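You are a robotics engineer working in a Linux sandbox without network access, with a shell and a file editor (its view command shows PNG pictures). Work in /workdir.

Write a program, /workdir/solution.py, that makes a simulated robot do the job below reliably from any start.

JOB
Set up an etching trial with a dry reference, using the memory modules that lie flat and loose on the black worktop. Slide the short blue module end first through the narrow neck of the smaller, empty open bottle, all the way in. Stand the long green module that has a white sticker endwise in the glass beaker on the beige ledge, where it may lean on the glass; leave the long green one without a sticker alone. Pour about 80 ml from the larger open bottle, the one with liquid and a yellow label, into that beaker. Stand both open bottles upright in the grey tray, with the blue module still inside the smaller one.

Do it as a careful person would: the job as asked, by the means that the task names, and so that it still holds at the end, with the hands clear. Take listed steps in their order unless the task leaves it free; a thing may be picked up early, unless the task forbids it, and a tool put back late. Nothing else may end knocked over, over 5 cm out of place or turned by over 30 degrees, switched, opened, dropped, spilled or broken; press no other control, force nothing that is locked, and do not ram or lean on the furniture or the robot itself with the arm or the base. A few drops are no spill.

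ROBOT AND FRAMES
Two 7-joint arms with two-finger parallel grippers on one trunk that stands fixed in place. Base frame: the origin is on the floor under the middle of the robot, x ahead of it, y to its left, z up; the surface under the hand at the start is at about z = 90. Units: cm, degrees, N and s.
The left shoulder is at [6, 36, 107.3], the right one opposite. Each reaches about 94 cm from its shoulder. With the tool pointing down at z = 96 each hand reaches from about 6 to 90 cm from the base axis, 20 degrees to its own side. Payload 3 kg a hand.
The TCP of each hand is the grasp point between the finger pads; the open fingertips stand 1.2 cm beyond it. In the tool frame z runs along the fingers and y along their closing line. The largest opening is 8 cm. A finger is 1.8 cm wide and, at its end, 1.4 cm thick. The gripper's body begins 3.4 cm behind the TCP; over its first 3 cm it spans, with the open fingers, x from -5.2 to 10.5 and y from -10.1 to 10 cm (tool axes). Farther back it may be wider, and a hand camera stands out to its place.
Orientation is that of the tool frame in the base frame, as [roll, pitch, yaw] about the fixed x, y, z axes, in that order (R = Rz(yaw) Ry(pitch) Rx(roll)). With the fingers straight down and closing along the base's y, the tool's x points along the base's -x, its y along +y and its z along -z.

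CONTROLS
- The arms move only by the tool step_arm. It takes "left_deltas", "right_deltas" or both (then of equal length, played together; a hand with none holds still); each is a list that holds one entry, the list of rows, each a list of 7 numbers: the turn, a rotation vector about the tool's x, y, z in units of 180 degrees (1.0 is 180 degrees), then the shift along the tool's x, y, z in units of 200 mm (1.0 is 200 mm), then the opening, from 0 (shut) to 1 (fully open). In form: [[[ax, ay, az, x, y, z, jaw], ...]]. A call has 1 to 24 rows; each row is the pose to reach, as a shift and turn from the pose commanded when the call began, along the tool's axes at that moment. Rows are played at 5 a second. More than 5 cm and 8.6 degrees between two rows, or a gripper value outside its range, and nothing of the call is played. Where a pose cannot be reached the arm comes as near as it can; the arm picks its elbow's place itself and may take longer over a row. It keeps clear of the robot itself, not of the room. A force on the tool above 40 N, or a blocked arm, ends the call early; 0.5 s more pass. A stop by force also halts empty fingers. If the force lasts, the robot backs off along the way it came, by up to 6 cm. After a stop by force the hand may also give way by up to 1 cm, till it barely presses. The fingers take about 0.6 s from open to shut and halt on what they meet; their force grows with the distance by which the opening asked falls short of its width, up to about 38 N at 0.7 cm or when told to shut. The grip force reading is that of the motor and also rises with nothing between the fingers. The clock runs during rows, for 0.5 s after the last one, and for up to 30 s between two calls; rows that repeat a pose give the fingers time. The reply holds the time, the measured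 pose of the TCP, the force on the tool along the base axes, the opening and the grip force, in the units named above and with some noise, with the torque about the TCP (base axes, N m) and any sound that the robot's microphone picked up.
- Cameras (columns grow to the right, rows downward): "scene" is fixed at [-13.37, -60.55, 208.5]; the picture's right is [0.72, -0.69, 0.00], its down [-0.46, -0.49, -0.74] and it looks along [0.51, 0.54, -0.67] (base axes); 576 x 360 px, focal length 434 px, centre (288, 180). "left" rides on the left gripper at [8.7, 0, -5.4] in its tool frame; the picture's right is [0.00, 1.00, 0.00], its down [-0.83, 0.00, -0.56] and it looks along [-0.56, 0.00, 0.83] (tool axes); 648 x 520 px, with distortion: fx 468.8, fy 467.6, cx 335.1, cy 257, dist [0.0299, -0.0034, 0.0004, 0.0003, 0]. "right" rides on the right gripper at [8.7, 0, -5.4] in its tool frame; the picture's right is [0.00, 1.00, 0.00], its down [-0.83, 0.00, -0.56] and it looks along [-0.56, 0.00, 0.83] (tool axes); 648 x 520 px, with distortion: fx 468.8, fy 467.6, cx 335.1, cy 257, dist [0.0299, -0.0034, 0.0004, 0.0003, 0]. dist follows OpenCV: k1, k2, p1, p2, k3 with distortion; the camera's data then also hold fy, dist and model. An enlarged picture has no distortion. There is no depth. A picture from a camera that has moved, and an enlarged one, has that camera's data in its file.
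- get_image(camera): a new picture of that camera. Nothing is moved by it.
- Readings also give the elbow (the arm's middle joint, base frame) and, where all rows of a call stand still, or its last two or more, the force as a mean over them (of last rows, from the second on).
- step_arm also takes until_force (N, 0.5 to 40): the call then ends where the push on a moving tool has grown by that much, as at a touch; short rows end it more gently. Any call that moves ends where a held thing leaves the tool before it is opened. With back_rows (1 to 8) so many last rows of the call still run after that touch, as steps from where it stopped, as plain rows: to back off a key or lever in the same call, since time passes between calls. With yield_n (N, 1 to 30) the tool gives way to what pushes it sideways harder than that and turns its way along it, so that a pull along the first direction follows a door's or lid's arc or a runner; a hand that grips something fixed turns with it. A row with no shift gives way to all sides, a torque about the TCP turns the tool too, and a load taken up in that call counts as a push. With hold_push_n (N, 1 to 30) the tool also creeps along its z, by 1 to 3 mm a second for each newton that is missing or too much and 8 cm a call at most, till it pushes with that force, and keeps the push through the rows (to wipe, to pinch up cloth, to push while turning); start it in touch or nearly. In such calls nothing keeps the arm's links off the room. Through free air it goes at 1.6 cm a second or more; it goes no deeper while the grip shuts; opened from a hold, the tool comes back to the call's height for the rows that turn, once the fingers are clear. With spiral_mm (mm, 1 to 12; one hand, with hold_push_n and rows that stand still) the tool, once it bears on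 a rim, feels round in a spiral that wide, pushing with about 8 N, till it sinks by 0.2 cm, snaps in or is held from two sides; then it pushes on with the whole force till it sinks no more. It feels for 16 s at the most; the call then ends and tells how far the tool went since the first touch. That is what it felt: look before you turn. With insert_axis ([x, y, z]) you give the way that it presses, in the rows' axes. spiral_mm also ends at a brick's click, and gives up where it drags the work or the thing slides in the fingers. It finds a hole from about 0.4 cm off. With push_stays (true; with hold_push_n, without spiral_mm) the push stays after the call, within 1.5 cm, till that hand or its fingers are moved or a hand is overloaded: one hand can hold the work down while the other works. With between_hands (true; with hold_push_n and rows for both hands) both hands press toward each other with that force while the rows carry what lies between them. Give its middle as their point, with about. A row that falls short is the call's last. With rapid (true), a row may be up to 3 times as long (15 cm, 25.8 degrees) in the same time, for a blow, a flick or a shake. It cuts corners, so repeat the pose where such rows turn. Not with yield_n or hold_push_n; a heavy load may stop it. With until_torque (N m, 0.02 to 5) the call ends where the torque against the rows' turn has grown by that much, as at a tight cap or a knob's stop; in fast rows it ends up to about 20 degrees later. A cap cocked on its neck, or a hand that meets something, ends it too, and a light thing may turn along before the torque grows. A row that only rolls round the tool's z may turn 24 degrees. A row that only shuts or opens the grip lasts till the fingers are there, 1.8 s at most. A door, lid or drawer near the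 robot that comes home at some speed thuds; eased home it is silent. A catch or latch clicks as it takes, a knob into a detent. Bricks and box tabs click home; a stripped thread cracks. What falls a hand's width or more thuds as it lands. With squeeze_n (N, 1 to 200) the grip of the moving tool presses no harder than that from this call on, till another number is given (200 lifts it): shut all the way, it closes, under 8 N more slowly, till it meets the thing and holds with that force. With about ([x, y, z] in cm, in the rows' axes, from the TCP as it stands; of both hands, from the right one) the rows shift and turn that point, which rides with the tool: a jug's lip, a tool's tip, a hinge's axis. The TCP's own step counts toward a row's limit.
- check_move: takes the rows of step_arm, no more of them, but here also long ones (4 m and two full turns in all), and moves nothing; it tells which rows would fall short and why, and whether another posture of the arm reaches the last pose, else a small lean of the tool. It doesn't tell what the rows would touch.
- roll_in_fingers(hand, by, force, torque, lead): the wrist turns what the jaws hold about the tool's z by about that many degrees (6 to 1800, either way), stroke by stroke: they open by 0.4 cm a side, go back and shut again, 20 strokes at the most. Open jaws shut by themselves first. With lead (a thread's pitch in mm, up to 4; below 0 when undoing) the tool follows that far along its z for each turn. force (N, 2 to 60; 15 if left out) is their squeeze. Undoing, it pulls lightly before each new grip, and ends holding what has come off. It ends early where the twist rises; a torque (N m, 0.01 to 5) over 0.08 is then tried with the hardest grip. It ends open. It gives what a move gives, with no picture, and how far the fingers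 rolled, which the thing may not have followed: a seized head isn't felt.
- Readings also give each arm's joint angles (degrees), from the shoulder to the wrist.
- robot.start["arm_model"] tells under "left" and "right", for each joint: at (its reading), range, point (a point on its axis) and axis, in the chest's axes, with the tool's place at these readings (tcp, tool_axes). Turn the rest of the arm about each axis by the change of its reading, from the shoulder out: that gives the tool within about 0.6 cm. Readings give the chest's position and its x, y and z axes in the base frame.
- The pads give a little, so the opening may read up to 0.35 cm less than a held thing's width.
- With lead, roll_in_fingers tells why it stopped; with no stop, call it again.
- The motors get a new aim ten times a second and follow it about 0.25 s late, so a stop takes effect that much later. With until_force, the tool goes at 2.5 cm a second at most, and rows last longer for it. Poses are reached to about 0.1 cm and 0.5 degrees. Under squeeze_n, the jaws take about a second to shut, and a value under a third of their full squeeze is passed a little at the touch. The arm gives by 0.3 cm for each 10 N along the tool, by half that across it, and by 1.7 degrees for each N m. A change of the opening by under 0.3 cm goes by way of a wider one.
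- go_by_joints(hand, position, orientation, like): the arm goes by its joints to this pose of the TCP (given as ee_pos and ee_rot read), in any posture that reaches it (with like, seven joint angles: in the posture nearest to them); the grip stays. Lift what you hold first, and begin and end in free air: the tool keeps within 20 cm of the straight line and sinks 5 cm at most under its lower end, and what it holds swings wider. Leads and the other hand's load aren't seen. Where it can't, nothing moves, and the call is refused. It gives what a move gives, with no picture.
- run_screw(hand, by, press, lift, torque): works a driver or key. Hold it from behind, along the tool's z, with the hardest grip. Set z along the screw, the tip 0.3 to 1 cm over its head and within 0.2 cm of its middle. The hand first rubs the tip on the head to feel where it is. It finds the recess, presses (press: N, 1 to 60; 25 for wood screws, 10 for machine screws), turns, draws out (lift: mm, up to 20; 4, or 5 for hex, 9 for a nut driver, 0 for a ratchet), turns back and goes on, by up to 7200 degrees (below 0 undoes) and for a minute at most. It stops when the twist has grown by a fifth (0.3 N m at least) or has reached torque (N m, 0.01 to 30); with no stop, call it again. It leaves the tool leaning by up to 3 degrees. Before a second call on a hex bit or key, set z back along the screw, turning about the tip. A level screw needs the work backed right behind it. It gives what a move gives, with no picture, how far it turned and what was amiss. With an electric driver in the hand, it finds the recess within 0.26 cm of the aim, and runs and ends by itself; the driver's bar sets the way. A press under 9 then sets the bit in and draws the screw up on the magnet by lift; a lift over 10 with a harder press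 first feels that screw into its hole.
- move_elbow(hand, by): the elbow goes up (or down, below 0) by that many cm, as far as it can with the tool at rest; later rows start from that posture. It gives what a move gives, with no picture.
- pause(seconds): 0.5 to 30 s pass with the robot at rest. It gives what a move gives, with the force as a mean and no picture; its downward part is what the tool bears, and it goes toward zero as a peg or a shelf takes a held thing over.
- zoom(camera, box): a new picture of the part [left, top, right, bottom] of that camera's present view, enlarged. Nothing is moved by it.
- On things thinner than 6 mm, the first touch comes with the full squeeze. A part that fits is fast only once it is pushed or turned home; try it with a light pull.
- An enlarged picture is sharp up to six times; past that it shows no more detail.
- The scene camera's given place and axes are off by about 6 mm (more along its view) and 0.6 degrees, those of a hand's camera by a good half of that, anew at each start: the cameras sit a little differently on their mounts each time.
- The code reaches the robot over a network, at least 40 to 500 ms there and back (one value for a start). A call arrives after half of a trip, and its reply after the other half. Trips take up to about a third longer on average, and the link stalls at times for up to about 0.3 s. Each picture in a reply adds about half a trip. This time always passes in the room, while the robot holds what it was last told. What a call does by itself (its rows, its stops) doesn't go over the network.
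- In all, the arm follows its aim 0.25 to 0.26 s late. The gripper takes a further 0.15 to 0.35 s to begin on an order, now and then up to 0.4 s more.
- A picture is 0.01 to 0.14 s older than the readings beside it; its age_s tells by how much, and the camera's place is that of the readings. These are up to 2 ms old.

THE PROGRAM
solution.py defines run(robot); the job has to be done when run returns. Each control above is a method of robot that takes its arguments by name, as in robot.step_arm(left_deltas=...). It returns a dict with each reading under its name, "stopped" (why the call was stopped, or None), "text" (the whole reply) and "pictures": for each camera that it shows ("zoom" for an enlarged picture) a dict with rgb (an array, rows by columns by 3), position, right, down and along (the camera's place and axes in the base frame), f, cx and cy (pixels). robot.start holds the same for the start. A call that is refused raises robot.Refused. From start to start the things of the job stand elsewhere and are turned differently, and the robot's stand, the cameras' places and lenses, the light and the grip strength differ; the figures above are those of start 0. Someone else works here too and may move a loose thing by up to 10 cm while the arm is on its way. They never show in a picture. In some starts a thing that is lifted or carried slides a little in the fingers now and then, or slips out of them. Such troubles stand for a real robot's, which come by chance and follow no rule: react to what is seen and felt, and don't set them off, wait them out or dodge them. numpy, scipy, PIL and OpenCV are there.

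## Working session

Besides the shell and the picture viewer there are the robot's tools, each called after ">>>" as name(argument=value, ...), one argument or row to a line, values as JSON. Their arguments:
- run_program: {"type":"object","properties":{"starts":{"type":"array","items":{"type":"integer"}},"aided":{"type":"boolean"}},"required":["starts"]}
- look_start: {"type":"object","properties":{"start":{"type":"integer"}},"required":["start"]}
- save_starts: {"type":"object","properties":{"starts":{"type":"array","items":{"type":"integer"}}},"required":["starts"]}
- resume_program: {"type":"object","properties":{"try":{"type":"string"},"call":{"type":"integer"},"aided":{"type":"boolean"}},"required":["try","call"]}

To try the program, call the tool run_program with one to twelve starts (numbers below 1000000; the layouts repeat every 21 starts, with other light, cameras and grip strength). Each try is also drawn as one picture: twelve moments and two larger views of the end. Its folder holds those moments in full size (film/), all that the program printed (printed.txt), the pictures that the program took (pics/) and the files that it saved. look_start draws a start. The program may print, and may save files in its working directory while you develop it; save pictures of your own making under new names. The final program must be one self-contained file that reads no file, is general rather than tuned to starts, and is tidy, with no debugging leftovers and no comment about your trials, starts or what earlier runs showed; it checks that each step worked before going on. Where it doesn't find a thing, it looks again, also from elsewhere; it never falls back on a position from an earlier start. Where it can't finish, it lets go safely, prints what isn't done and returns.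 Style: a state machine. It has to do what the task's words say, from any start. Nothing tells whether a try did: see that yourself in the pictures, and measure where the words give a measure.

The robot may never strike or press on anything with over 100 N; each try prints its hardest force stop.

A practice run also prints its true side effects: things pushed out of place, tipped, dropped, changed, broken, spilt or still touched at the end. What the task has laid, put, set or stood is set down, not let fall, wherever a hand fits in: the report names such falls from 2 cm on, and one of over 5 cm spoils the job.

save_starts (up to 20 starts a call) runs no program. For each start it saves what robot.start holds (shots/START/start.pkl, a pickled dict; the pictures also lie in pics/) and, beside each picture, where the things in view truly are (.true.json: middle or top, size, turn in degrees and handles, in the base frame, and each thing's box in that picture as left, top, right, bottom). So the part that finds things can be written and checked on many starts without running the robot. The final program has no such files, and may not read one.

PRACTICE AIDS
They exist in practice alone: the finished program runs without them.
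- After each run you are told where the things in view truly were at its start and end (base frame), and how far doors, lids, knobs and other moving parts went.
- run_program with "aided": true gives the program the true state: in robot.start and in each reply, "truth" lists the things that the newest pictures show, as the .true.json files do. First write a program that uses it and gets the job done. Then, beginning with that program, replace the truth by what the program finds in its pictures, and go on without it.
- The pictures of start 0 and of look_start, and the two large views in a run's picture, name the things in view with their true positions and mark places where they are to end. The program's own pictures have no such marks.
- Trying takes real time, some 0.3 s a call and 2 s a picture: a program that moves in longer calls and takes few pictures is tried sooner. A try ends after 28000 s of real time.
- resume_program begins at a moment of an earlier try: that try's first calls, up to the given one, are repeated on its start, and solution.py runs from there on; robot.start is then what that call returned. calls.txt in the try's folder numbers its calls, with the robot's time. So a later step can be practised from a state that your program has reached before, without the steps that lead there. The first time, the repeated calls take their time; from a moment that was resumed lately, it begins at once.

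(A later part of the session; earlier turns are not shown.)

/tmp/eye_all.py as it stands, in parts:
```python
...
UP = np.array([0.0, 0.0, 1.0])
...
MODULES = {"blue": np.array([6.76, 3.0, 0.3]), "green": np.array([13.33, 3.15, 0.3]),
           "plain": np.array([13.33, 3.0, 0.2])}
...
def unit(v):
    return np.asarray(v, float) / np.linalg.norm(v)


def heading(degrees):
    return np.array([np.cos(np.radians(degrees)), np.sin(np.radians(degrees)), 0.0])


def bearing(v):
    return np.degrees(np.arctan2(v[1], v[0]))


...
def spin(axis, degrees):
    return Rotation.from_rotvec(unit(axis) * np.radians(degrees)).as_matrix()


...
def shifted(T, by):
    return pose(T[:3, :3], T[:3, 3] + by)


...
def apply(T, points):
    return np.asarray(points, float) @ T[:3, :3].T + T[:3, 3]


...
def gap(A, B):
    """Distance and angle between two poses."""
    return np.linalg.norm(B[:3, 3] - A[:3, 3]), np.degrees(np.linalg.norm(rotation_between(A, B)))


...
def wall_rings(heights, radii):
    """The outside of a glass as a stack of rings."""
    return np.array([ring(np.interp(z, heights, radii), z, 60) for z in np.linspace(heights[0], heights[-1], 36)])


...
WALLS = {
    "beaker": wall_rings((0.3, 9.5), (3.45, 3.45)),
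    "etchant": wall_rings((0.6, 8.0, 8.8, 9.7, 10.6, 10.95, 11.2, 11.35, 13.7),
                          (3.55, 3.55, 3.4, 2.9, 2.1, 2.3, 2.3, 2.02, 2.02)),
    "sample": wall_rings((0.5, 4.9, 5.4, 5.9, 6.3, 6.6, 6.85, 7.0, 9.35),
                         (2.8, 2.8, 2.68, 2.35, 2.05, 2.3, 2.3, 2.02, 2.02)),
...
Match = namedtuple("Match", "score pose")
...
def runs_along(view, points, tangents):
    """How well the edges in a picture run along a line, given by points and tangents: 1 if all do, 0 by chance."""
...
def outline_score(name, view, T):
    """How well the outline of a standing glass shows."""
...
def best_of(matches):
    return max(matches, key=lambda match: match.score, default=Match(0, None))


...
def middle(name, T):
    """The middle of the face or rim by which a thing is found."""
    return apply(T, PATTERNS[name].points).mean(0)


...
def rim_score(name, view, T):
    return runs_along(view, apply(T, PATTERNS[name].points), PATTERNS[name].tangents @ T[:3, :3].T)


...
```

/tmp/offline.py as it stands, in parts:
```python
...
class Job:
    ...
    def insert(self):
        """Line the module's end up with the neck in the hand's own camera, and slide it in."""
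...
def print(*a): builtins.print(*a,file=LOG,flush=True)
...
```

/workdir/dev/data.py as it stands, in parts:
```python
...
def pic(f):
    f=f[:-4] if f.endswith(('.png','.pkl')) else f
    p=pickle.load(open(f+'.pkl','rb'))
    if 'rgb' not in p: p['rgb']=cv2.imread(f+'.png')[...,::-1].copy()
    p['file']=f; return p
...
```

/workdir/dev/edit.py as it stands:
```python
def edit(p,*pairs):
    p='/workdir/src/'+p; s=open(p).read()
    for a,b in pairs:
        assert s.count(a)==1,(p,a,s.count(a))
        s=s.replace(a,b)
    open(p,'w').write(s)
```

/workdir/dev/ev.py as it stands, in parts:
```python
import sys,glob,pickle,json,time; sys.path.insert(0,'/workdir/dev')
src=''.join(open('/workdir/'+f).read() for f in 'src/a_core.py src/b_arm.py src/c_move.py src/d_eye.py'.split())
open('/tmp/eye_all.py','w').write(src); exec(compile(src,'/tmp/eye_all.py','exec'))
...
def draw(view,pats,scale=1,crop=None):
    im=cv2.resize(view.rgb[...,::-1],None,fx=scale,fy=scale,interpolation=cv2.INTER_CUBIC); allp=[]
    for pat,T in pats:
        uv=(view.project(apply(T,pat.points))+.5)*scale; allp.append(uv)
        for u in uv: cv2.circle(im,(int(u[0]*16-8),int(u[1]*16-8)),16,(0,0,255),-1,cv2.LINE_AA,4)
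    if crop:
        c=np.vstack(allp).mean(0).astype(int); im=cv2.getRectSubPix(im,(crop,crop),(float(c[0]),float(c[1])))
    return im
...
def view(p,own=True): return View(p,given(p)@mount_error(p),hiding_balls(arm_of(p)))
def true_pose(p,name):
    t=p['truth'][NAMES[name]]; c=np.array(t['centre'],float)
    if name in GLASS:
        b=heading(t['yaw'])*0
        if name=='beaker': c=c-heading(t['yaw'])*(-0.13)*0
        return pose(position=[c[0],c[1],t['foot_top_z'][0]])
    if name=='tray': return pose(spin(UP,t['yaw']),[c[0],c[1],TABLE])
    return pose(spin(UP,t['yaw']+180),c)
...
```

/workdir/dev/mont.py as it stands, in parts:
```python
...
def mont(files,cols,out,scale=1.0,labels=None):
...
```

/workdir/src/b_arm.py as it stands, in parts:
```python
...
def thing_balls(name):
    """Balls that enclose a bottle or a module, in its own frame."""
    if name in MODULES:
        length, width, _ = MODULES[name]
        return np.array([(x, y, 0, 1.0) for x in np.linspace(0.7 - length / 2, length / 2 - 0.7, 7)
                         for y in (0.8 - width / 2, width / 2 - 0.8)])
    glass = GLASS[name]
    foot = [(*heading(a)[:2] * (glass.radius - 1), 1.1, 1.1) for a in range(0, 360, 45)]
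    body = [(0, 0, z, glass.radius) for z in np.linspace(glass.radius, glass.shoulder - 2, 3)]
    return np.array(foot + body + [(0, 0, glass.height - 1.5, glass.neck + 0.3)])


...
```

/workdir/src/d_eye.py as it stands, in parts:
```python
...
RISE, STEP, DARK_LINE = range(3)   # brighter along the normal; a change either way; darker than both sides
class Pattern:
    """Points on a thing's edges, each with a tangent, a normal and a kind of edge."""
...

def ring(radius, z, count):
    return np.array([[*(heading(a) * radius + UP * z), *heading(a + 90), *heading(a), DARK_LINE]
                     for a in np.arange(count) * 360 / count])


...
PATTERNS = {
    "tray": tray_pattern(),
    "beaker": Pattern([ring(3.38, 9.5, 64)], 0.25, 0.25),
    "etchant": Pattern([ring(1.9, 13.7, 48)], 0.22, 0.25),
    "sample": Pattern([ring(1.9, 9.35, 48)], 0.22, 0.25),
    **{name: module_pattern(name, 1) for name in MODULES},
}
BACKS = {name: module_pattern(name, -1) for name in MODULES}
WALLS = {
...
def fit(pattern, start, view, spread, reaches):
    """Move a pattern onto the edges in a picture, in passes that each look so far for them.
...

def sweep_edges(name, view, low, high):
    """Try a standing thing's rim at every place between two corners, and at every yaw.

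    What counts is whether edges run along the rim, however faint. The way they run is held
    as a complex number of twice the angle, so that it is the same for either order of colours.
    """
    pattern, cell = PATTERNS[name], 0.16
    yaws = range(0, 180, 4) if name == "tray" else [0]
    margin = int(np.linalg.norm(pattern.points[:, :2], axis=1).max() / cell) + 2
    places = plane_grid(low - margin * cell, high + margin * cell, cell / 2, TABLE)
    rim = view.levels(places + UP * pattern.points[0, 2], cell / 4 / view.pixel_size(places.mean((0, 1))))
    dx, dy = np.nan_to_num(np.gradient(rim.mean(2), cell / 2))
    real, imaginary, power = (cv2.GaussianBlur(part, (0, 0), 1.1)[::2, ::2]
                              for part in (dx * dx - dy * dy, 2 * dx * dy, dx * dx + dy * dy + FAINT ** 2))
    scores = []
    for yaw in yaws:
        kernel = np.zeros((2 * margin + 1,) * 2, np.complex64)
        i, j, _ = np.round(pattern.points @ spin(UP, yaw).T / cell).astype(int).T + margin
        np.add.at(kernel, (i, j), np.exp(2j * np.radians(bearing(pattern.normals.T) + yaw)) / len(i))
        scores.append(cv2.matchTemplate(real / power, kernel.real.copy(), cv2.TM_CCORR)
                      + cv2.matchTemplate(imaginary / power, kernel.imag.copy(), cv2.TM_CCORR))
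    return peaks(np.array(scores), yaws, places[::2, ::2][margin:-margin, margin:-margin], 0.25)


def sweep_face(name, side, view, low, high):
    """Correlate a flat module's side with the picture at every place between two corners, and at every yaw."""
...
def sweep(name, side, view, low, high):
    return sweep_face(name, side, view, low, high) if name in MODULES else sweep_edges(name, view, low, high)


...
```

View /workdir/viz/necks.png

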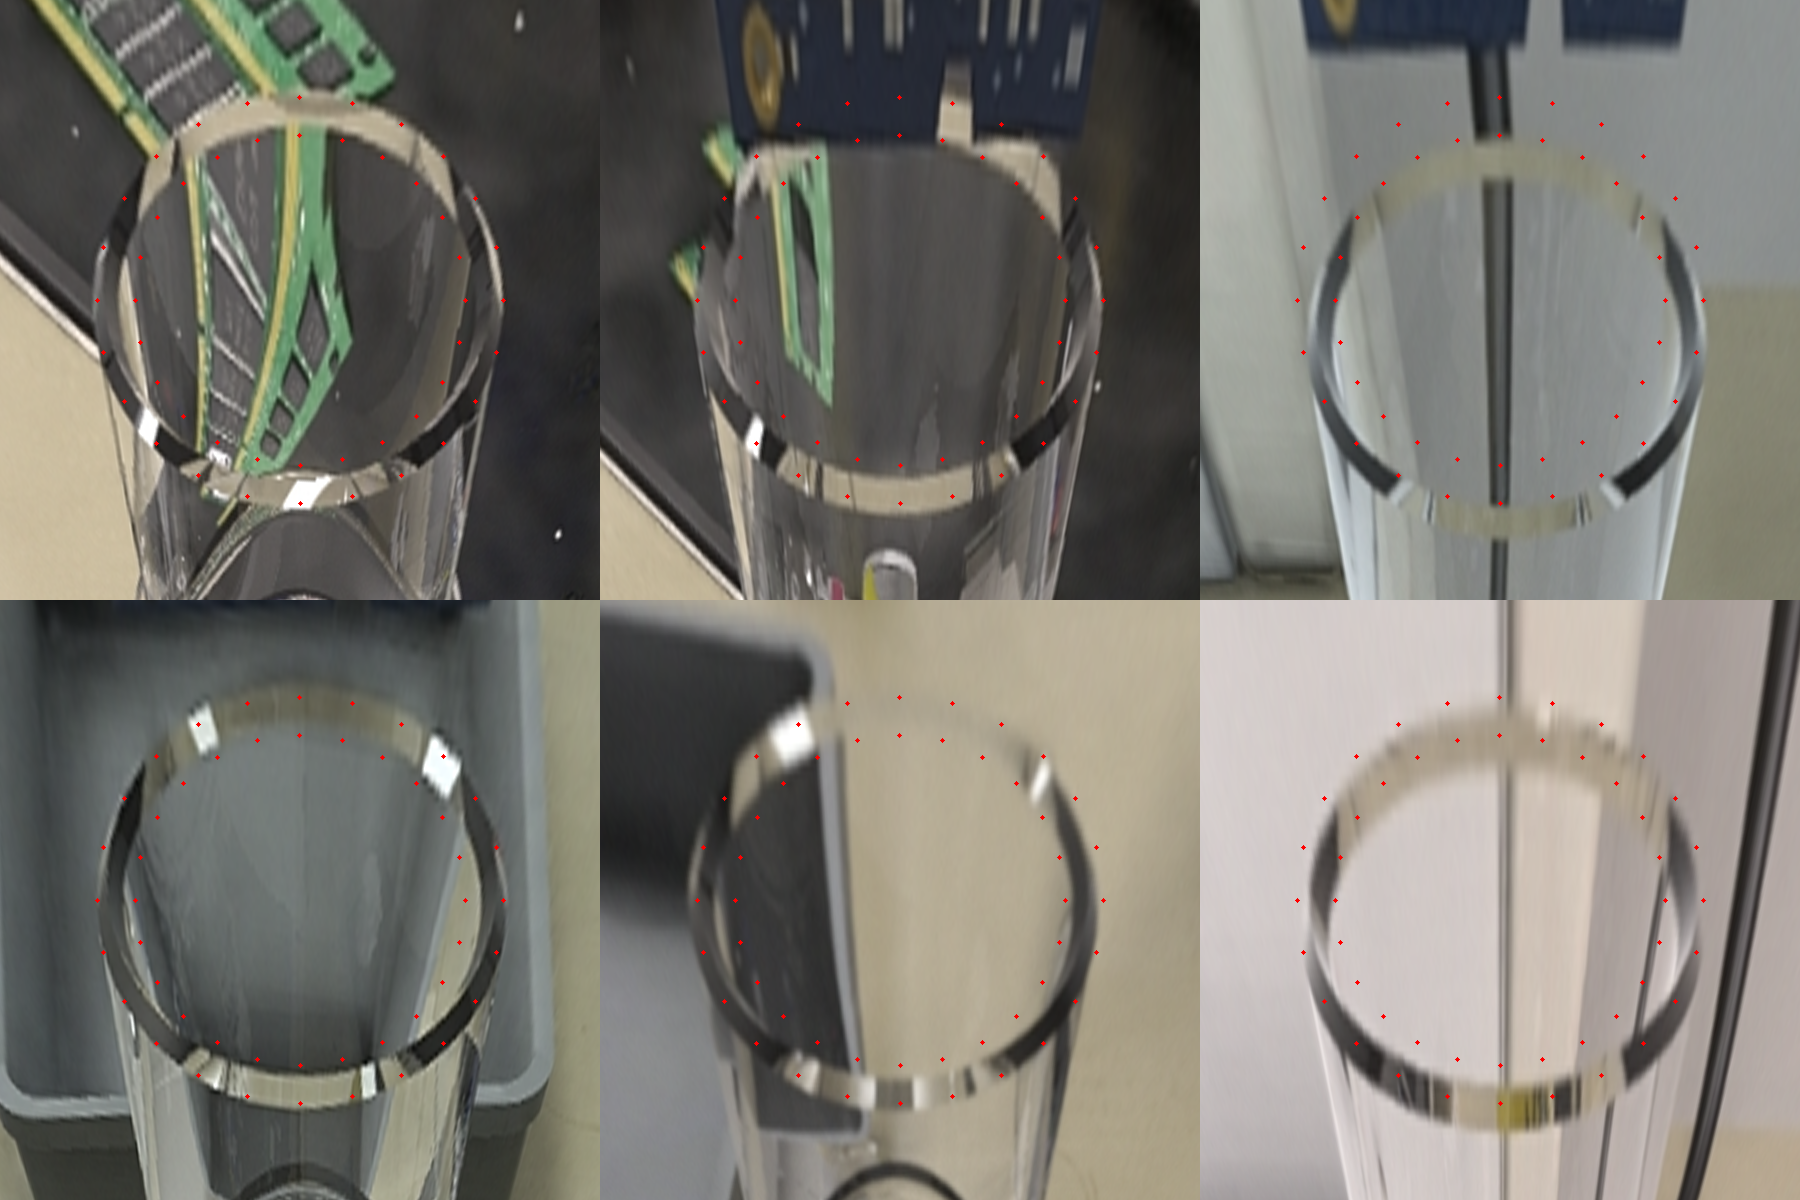

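```bash
cd /workdir; python - <<'E'
import sys; sys.path.insert(0,'dev')
from edit import edit
edit('d_eye.py',
('''def ring(radius, z, count):
    return np.array([[*(heading(a) * radius + UP * z), *heading(a + 90), *heading(a), DARK_LINE]
''','''def ring(radius, z, count, kind=DARK_LINE):
    return np.array([[*(heading(a) * radius + UP * z), *heading(a + 90), *heading(a), kind]
'''),
('''BACKS = {''','''NECK = Pattern([ring(radius, 9.35, 72, STEP) for radius in (1.77, 2.02)], 0.05, 0.25)   # the small bottle's, from close by
BACKS = {'''),
('''def sweep_edges(name, view, low, high):
''','''def sweep_edges(pattern, view, low, high, cell, yaws=(0,)):
'''),
('''    pattern, cell = PATTERNS[name], 0.16
    yaws = range(0, 180, 4) if name == "tray" else [0]
''',''),
('''    return sweep_face(name, side, view, low, high) if name in MODULES else sweep_edges(name, view, low, high)
''','''    if name in MODULES:
        return sweep_face(name, side, view, low, high)
    return sweep_edges(PATTERNS[name], view, low, high, 0.16, range(0, 180, 4) if name == "tray" else [0])
'''))
E
cat > /tmp/t5.py <<'E'
import sys; sys.path.insert(0,'dev')
from ev import *
import time
for d in sorted(glob.glob('runs/01[5-8]*')+glob.glob('runs/022*')):
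    out=[]
    for f in sorted(glob.glob(d+'/v/*insert_?.png'))[:7]:
        p=pic(f)
        if not p['grips'][p['side']]: continue
        v=view(p); T=true_pose(p,'sample'); t=time.time()
        R=spin(UP,bearing(T[:3,3]-v.position)-90)
        ms=sweep_edges(NECK,v,T[:2,3]-2,T[:2,3]+2,0.05)
        if not ms: out.append('none'); continue
        m=fit(NECK,ms[0].pose,v,(0.2,0.2,0.02,0,0,0),(0.08,0.06))
        e=(m.pose-T)[:3,3]@R
        out.append('%.2f/%.2f %.2f (%.2f %.2f)'%(ms[0].score,next((x.score for x in ms if gap(x.pose,ms[0].pose)[0]>0.15),0),m.score,e[0],e[1]))
    print(d[5:],' | '.join(out))
E
OMP_NUM_THREADS=1 timeout 500 python -u /tmp/t5.py
```

```text
015_start105 0.67/0.40 0.89 (0.01 -0.18) | 0.69/0.00 0.94 (0.01 -0.14) | 0.60/0.48 0.92 (-0.00 -0.14) | 0.56/0.47 0.91 (-0.02 -0.15)
015_start106 
015_start108 0.56/0.39 0.81 (-0.00 -0.09) | 0.48/0.33 0.79 (-0.01 -0.15) | 0.46/0.37 0.83 (0.02 -0.10)
015_start110 0.56/0.35 0.77 (-0.00 -0.06) | 0.48/0.38 0.74 (0.04 -0.02) | 0.40/0.34 0.84 (0.03 -0.10)
016_start106 
017_start106 
018_start105 0.68/0.43 0.91 (0.01 -0.18) | 0.70/0.50 0.94 (-0.03 -0.14) | 0.71/0.00 0.94 (0.01 -0.20) | 0.55/0.47 0.92 (-0.00 -0.12)
018_start106 0.58/0.50 0.78 (0.06 -0.09) | 0.46/0.42 0.70 (0.04 -0.09) | 0.55/0.43 0.85 (0.06 -0.13) | 0.46/0.45 0.86 (0.06 -0.13)
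018_start108 0.56/0.37 0.81 (-0.01 -0.12) | 0.49/0.33 0.79 (0.00 -0.08) | 0.52/0.33 0.85 (-0.01 -0.12)
018_start112 0.65/0.44 0.93 (0.05 -0.25) | 0.48/0.45 0.93 (0.03 -0.20) | 0.42/0.41 0.90 (0.13 -0.59)
018_start115 0.60/0.47 0.82 (0.06 -0.20) | 0.53/0.41 0.78 (0.07 -0.19) | 0.42/0.38 0.87 (0.07 -0.22)
018_start118 0.37/0.33 0.73 (-0.10 -0.17) | 0.39/0.34 0.76 (-0.11 -0.23) | 0.38/0.33 0.76 (-0.13 -0.21) | 0.40/0.34 0.77 (-0.14 -0.22) | 0.36/0.33 0.77 (-0.09 -0.18) | 0.40/0.34 0.75 (-0.10 -0.23)
018_start122 0.82/0.29 0.99 (0.08 -0.21) | 0.75/0.49 0.97 (0.09 -0.22) | 0.58/0.52 0.92 (0.07 -0.21)
018_start125 0.46/0.36 0.86 (-0.01 -0.20) | 0.34/0.30 0.87 (-0.04 0.17) | 0.39/0.36 0.90 (-0.05 0.17)
022_start211 0.77/0.31 0.96 (-0.01 -0.06) | 0.69/0.46 0.94 (0.01 -0.13) | 0.54/0.40 0.92 (0.01 -0.08)
022_start213 0.48/0.30 0.77 (0.06 -0.35) | 0.40/0.00 0.75 (0.07 -0.31) | 0.31/0.30 0.72 (0.08 -0.61)
022_start214 0.65/0.39 0.86 (-0.04 -0.11) | 0.47/0.38 0.83 (-0.07 -0.12) | 0.36/0.34 0.80 (-0.05 -0.36)
022_start217 0.60/0.38 0.87 (0.07 -0.22) | 0.61/0.49 0.93 (0.07 -0.21) | 0.45/0.45 0.93 (0.07 -0.24) | 0.47/0.45 0.89 (0.08 -0.18)
022_start219 0.66/0.31 0.95 (0.02 -0.11) | 0.66/0.52 0.96 (0.04 -0.14) | 0.52/0.33 0.95 (0.01 -0.11) | 0.41/0.36 0.92 (-0.02 -0.14)
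022_start221 0.66/0.00 0.91 (0.02 -0.20) | 0.52/0.31 0.82 (0.02 -0.26) | 0.48/0.34 0.87 (0.01 -0.27) | 0.44/0.34 0.85 (0.01 -0.25)
022_start223 0.55/0.39 0.79 (-0.05 -0.07) | 0.52/0.37 0.84 (-0.04 -0.11) | 0.37/0.34 0.87 (-0.04 -0.10)
022_start224 0.57/0.49 0.90 (0.02 -0.09) | 0.58/0.56 0.95 (0.03 -0.08) | 0.50/0.39 0.92 (0.03 -0.11)
022_start226 0.63/0.36 0.97 (-0.03 -0.12) | 0.66/0.51 0.98 (-0.04 -0.13) | 0.64/0.33 0.95 (-0.01 -0.16) | 0.65/0.46 0.94 (-0.05 -0.20) | 0.64/0.28 0.95 (-0.04 -0.13) | 0.64/0.51 0.95 (-0.02 -0.18) | 0.51/0.40 0.92 (-0.02 -0.12)
022_start227 0.70/0.31 0.97 (0.01 -0.06) | 0.74/0.49 0.97 (0.01 -0.06) | 0.60/0.48 0.91 (-0.02 -0.05)
```

```bash
cd /workdir; cat > /tmp/t5.py <<'E'
import sys; sys.path.insert(0,'dev')
from ev import *
import time
tr=[];fa=[]
for d in sorted(glob.glob('runs/018*')+glob.glob('runs/022*')):
    for f in sorted(glob.glob(d+'/v/*insert_?.png'))[:2]:
        p=pic(f)
        v=view(p); T0=true_pose(p,'sample')
        for sh in [(0,0)]+[heading(a)[:2]*r for a in range(0,360,60) for r in (2.5,4,7)]:
            T=shifted(T0,(*sh,0))
            ms=sweep_edges(NECK,v,T[:2,3]-1.5,T[:2,3]+1.5,0.05)
            if not ms: continue
            m=fit(NECK,ms[0].pose,v,(0.2,0.2,0.02,0,0,0),(0.08,0.06))
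            (tr if gap(m.pose,T0)[0]<0.7 else fa).append((ms[0].score,m.score,rim_score('sample',v,m.pose),gap(m.pose,T0)[0]))
tr=np.array(tr);fa=np.array(fa)
print(len(tr),len(fa)); print(np.percentile(tr,[0,5,10,25],axis=0)); print(np.percentile(fa,[75,90,95,100],axis=0))
for w in ((1,0,0),(0,0,1),(.5,0,.5),(1/3,1/3,1/3)):
    print(w,np.sort(tr[:,:3]@w)[:5],np.sort(fa[:,:3]@w)[-5:])
E
OMP_NUM_THREADS=1 timeout 500 python -u /tmp/t5.py
```

```text
56 86
[[0.27 0.53 0.3  0.06]
 [0.29 0.58 0.38 0.08]
 [0.31 0.66 0.4  0.09]
 [0.38 0.76 0.53 0.13]]
[[0.32 0.63 0.45 4.7 ]
 [0.37 0.72 0.5  6.48]
 [0.42 0.76 0.62 6.98]
 [0.56 0.88 0.72 8.4 ]]
(1, 0, 0) [0.27 0.27 0.28 0.29 0.29] [0.42 0.48 0.48 0.56 0.56]
(0, 0, 1) [0.3  0.3  0.35 0.38 0.38] [0.65 0.65 0.65 0.66 0.72]
(0.5, 0, 0.5) [0.31 0.31 0.34 0.34 0.34] [0.46 0.47 0.52 0.54 0.55]
(0.3333333333333333, 0.3333333333333333, 0.3333333333333333) [0.38 0.38 0.41 0.43 0.43] [0.54 0.59 0.6  0.6  0.64]
```

```bash
cd /workdir; cat > /tmp/t5.py <<'E'
import sys; sys.path.insert(0,'dev')
from ev import *
import time
tr=[];fa=[]
WALLS['neck']=wall_rings((7.4,9.2),(2.02,2.02))
def sides(v,T):
    way=bearing(v.position-T[:3,3]); d=np.linalg.norm((v.position-T[:3,3])[:2]); a=np.degrees(np.arccos(2.02/d))
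    P=np.array([heading(way+s*a)*2.02+UP*z for s in (1,-1) for z in np.arange(7.6,9.2,0.1)])+T[:3,3]
    return runs_along(v,P,np.tile(UP,(len(P),1)))
for d in sorted(glob.glob('runs/018*')+glob.glob('runs/022*')):
    for f in sorted(glob.glob(d+'/v/*insert_?.png'))[:2]:
        p=pic(f)
        v=view(p); T0=true_pose(p,'sample')
        for sh in [(0,0)]+[heading(a)[:2]*r for a in range(0,360,45) for r in (3,4.5,7)]:
            T=shifted(T0,(*sh,0))
            ms=sweep_edges(NECK,v,T[:2,3]-1.5,T[:2,3]+1.5,0.05)
            if not ms: continue
            m=fit(NECK,ms[0].pose,v,(0.2,0.2,0.02,0,0,0),(0.08,0.06))
            row=(ms[0].score,m.score,rim_score('sample',v,m.pose),sides(v,m.pose),outline_score('sample',v,m.pose),*((m.pose-T0)[:3,3]@spin(UP,bearing(T0[:3,3]-v.position)-90))[:2])
            if not any(sh): tr.append(row)
            elif gap(m.pose,T0)[0]>0.7: fa.append(row)
tr=np.array(tr);fa=np.array(fa); np.save('/tmp/tr.npy',tr); np.save('/tmp/fa.npy',fa)
print(len(tr),len(fa)); print(np.percentile(tr,[0,5,10,25],axis=0)); print(np.percentile(fa,[75,90,95,100],axis=0))
for w in ((1,0,0,0,0),(0,0,1,0,0),(.5,0,0,.5,0),(.5,0,0,0,.5),(1/3,0,1/3,1/3,0)):
    print(w,np.sort(tr[:,:5]@w)[:5],np.sort(fa[:,:5]@w)[-8:])
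print(fa[np.argsort(-fa[:,0])[:12]])
E
OMP_NUM_THREADS=1 timeout 500 python -u /tmp/t5.py
```

```text
36 128
[[ 0.34  0.7   0.49  0.    0.17 -0.11 -0.35]
 [ 0.38  0.75  0.54  0.    0.22 -0.07 -0.27]
 [ 0.43  0.77  0.57  0.58  0.34 -0.04 -0.24]
 [ 0.49  0.8   0.62  0.74  0.44 -0.03 -0.2 ]]
[[0.32 0.66 0.43 0.19 0.15 2.33 3.21]
 [0.37 0.73 0.49 0.34 0.22 3.37 5.23]
 [0.41 0.77 0.54 0.41 0.27 4.34 6.11]
 [0.5  0.88 0.72 0.61 0.42 6.95 7.02]]
(1, 0, 0, 0, 0) [0.34 0.37 0.39 0.4  0.46] [0.4  0.41 0.41 0.41 0.42 0.42 0.43 0.5 ]
(0, 0, 1, 0, 0) [0.49 0.51 0.55 0.57 0.57] [0.53 0.54 0.55 0.65 0.67 0.68 0.69 0.72]
(0.5, 0, 0, 0.5, 0) [0.18 0.19 0.23 0.57 0.59] [0.36 0.36 0.37 0.41 0.44 0.44 0.44 0.48]
(0.5, 0, 0, 0, 0.5) [0.27 0.29 0.34 0.36 0.43] [0.32 0.32 0.33 0.33 0.34 0.34 0.35 0.37]
(0.3333333333333333, 0, 0.3333333333333333, 0.3333333333333333, 0) [0.31 0.34 0.38 0.56 0.58] [0.37 0.37 0.37 0.38 0.38 0.4  0.4  0.43]
[[ 0.5   0.65  0.54  0.05  0.12 -0.62  0.87]
 [ 0.43  0.69  0.53  0.13  0.08  4.48  5.  ]
 [ 0.42  0.54  0.41  0.15  0.26 -3.78  0.15]
 [ 0.42  0.54  0.41  0.15  0.26 -3.78  0.15]
 [ 0.41  0.52  0.4   0.01  0.22 -3.46 -1.89]
 [ 0.41  0.53  0.4  -0.02  0.21 -3.45 -1.85]
 [ 0.41  0.52  0.41  0.14  0.26 -3.75  0.16]
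 [ 0.4   0.63  0.44  0.19  0.19  0.82  0.25]
 [ 0.4   0.6   0.34 -0.34 -0.02 -5.12  5.49]
 [ 0.38  0.62  0.49 -0.08  0.08  0.83  3.03]
 [ 0.37  0.62  0.49 -0.09  0.09  0.84  3.01]
 [ 0.37  0.62  0.49 -0.09  0.09  0.84  3.01]]
```

```bash
cd /workdir; python - <<'E'
import sys; sys.path.insert(0,'dev')
from ev import *
ims=[]
for run,k in (('018_start118',0),('018_start125',0),('018_start125',1),('022_start213',1)):
    f=sorted(glob.glob(f'runs/{run}/v/*insert_?.png'))[k]; p=pic(f); v=view(p); T=true_pose(p,'sample')
    g=p['grips'][p['side']][1]; M=p['T'][p['side']]@g
    print(run,'tilt',np.degrees(np.arcsin(abs(g[2,0]))),'end z',min((M@[s*3.38,0,0,1])[2] for s in (1,-1))-99.35,'cam',v.position-T[:3,3])
    ims.append(draw(v,[(NECK,T)]))
mont(ims,4,'viz/f22.png',0.7)
E
```

```text
018_start118 tilt 33.454412295399095 end z 2.651807689237998 cam [-0.47 10.84 14.5 ]
018_start125 tilt 28.349764786789397 end z 2.583176395136377 cam [ 0.38  9.9  12.87]
018_start125 tilt 27.221747449286077 end z 0.8860913964791735 cam [ 0.34 10.2  11.15]
022_start213 tilt 41.895336321765996 end z 0.9383912260356198 cam [ 0.14 11.34 13.83]
```

View /workdir/viz/f22.png

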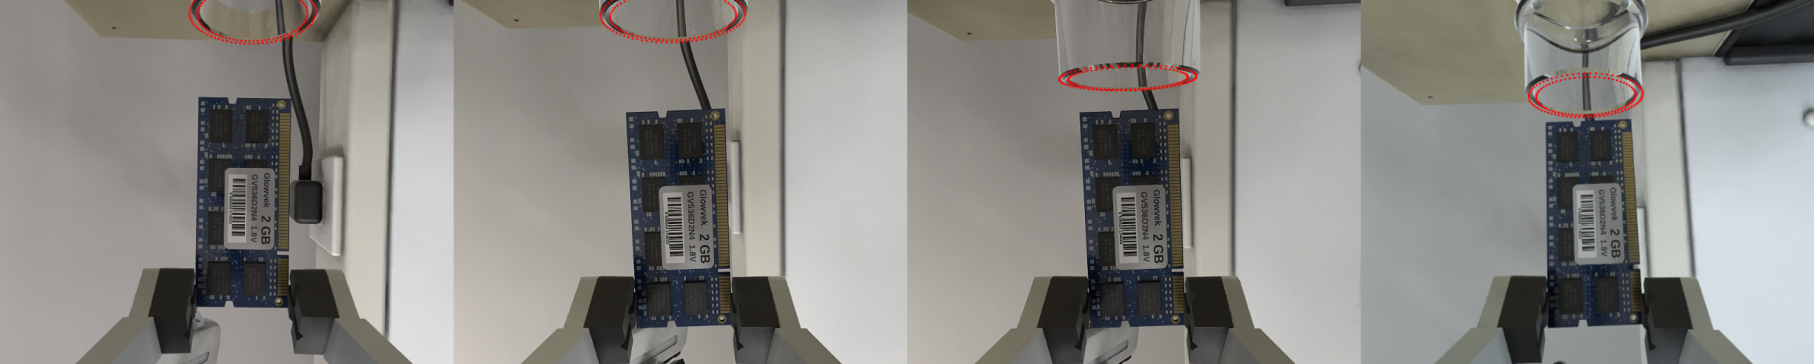

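```bash
cd /workdir; cat > /tmp/t5.py <<'E'
import sys; sys.path.insert(0,'dev')
from ev import *
import time
def sides(v,T):
    way=bearing(v.position-T[:3,3]); d=np.linalg.norm((v.position-T[:3,3])[:2]); a=np.degrees(np.arccos(2.02/d))
    P=np.array([heading(way+s*a)*2.02+UP*z for s in (1,-1) for z in np.arange(7.6,9.2,0.1)])+T[:3,3]
    return runs_along(v,P,np.tile(UP,(len(P),1)))
for d in sorted(glob.glob('runs/015*')+glob.glob('runs/018*')+glob.glob('runs/022*')):
    out=[]
    for f in sorted(glob.glob(d+'/v/*insert_?.png'))[1:4]:
        p=pic(f)
        if not p['grips'][p['side']]: continue
        v=view(p); T=true_pose(p,'sample'); t=time.time()
        R=spin(UP,bearing(T[:3,3]-v.position)-90)
        ms=sweep_edges(NECK,v,T[:2,3]-1.5,T[:2,3]+1.5,0.05)
        if not ms: out.append('none'); continue
        ray=unit(middle('sample',T)-v.position)
        fits=[fit(NECK,shifted(s.pose,ray*k),v,(0.2,0.2,0.1,0,0,0),(0.08,0.06,0.04)).pose for s in ms[:2] for k in (-.6,-.3,0,.3,.6)]
        m=best_of(Match((runs_along(v,apply(F,NECK.points),NECK.tangents)+sides(v,F))/2,F) for F in fits)
        m2=best_of(fit(NECK,F,v,(0.2,0.2,0.1,0,0,0),(0.04,)) for F in fits)
        e=(m.pose-T)[:3,3]@R; e2=(m2.pose-T)[:3,3]@R
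        out.append('%.2f (%5.2f %5.2f %5.2f) [%5.2f %5.2f]'%(m.score,*e,*e2[:2]))
    print(d[5:],' | '.join(out))
E
OMP_NUM_THREADS=1 timeout 500 python -u /tmp/t5.py
```

```text
015_start105 0.74 (-0.01  0.02 -0.03) [ 0.01 -0.25] | 0.77 ( 0.00  0.03 -0.10) [ 0.01 -0.19] | 0.76 (-0.04  0.11 -0.12) [-0.01 -0.18]
015_start106 
015_start108 0.63 (-0.01  0.01 -0.08) [-0.01 -0.08] | 0.73 ( 0.01 -0.01 -0.09) [ 0.01 -0.01]
015_start110 0.69 ( 0.04 -0.21  0.08) [ 0.04 -0.19] | 0.74 ( 0.01 -0.13 -0.11) [ 0.04 -0.32]
018_start105 0.73 (-0.03 -0.12  0.03) [-0.02 -0.15] | 0.74 ( 0.02 -0.10 -0.03) [ 0.01 -0.19] | 0.78 (-0.02  0.16 -0.16) [ 0.00 -0.09]
018_start106 0.72 ( 0.03 -0.26  0.10) [ 0.03 -0.24] | 0.77 ( 0.05 -0.29  0.08) [ 0.05 -0.21] | 0.75 ( 0.09 -0.18 -0.07) [ 0.06 -0.12]
018_start108 0.65 ( 0.01  0.01 -0.02) [ 0.00 -0.18] | 0.73 ( 0.01 -0.04 -0.08) [-0.01 -0.13]
018_start112 0.70 ( 0.03 -0.11 -0.03) [ 0.04 -0.18] | 0.64 ( 0.06 -0.02 -0.10) [ 0.06 -0.02]
018_start115 0.71 ( 0.09 -0.03 -0.17) [ 0.09 -0.03] | 0.74 ( 0.10 -0.07 -0.20) [ 0.07 -0.22]
018_start118 0.31 (-0.01  0.58 -0.22) [-0.11 -0.29] | 0.29 (-0.19 -0.76  0.20) [-0.12 -0.12] | 0.30 (-0.01  0.53 -0.20) [-0.14 -0.26]
018_start122 0.80 ( 0.09 -0.17 -0.06) [ 0.09 -0.18] | 0.77 ( 0.07 -0.18 -0.07) [ 0.07 -0.12]
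018_start125 0.71 (-0.04 -0.40  0.01) [-0.04 -0.34] | 0.69 (-0.07 -0.18  0.06) [-0.04  0.39]
022_start211 0.73 ( 0.02 -0.01 -0.03) [ 0.02 -0.13] | 0.72 ( 0.02  0.05 -0.04) [ 0.01 -0.02]
022_start213 0.66 ( 0.07 -0.32 -0.03) [ 0.07 -0.30] | 0.71 ( 0.08 -0.14 -0.15) [ 0.08 -0.26]
022_start214 0.62 (-0.05 -0.03 -0.01) [-0.05 -0.05] | 0.67 (-0.02  0.03 -0.02) [-0.06 -0.30]
022_start217 0.76 ( 0.06 -0.07 -0.06) [ 0.07 -0.21] | 0.73 ( 0.08 -0.10 -0.07) [ 0.09 -0.12] | 0.74 ( 0.09 -0.06 -0.06) [ 0.08 -0.16]
022_start219 0.76 ( 0.03 -0.35  0.13) [ 0.04 -0.22] | 0.73 ( 0.04  0.12 -0.08) [ 0.00 -0.21] | 0.69 (-0.02  0.23 -0.24) [-0.02 -0.18]
022_start221 0.58 ( 0.02 -0.20 -0.02) [ 0.02 -0.15] | 0.66 (-0.02 -0.41 -0.04) [-0.01 -0.18] | 0.65 (-0.02 -0.23 -0.12) [ 0.01 -0.34]
022_start223 0.71 (-0.05  0.03 -0.11) [-0.04 -0.01] | 0.75 (-0.04 -0.02 -0.10) [-0.03  0.13]
022_start224 0.64 ( 0.03 -0.18  0.07) [ 0.03 -0.17] | 0.61 ( 0.04  0.06 -0.15) [ 0.13  0.45]
022_start226 0.68 (-0.02 -0.39  0.15) [-0.04 -0.15] | 0.68 (-0.02 -0.42  0.13) [-0.01 -0.22] | 0.68 (-0.04 -0.41  0.13) [-0.05 -0.05]
022_start227 0.81 ( 0.01 -0.19  0.05) [ 0.01 -0.10] | 0.81 (-0.01 -0.12 -0.09) [-0.01  0.09]
```

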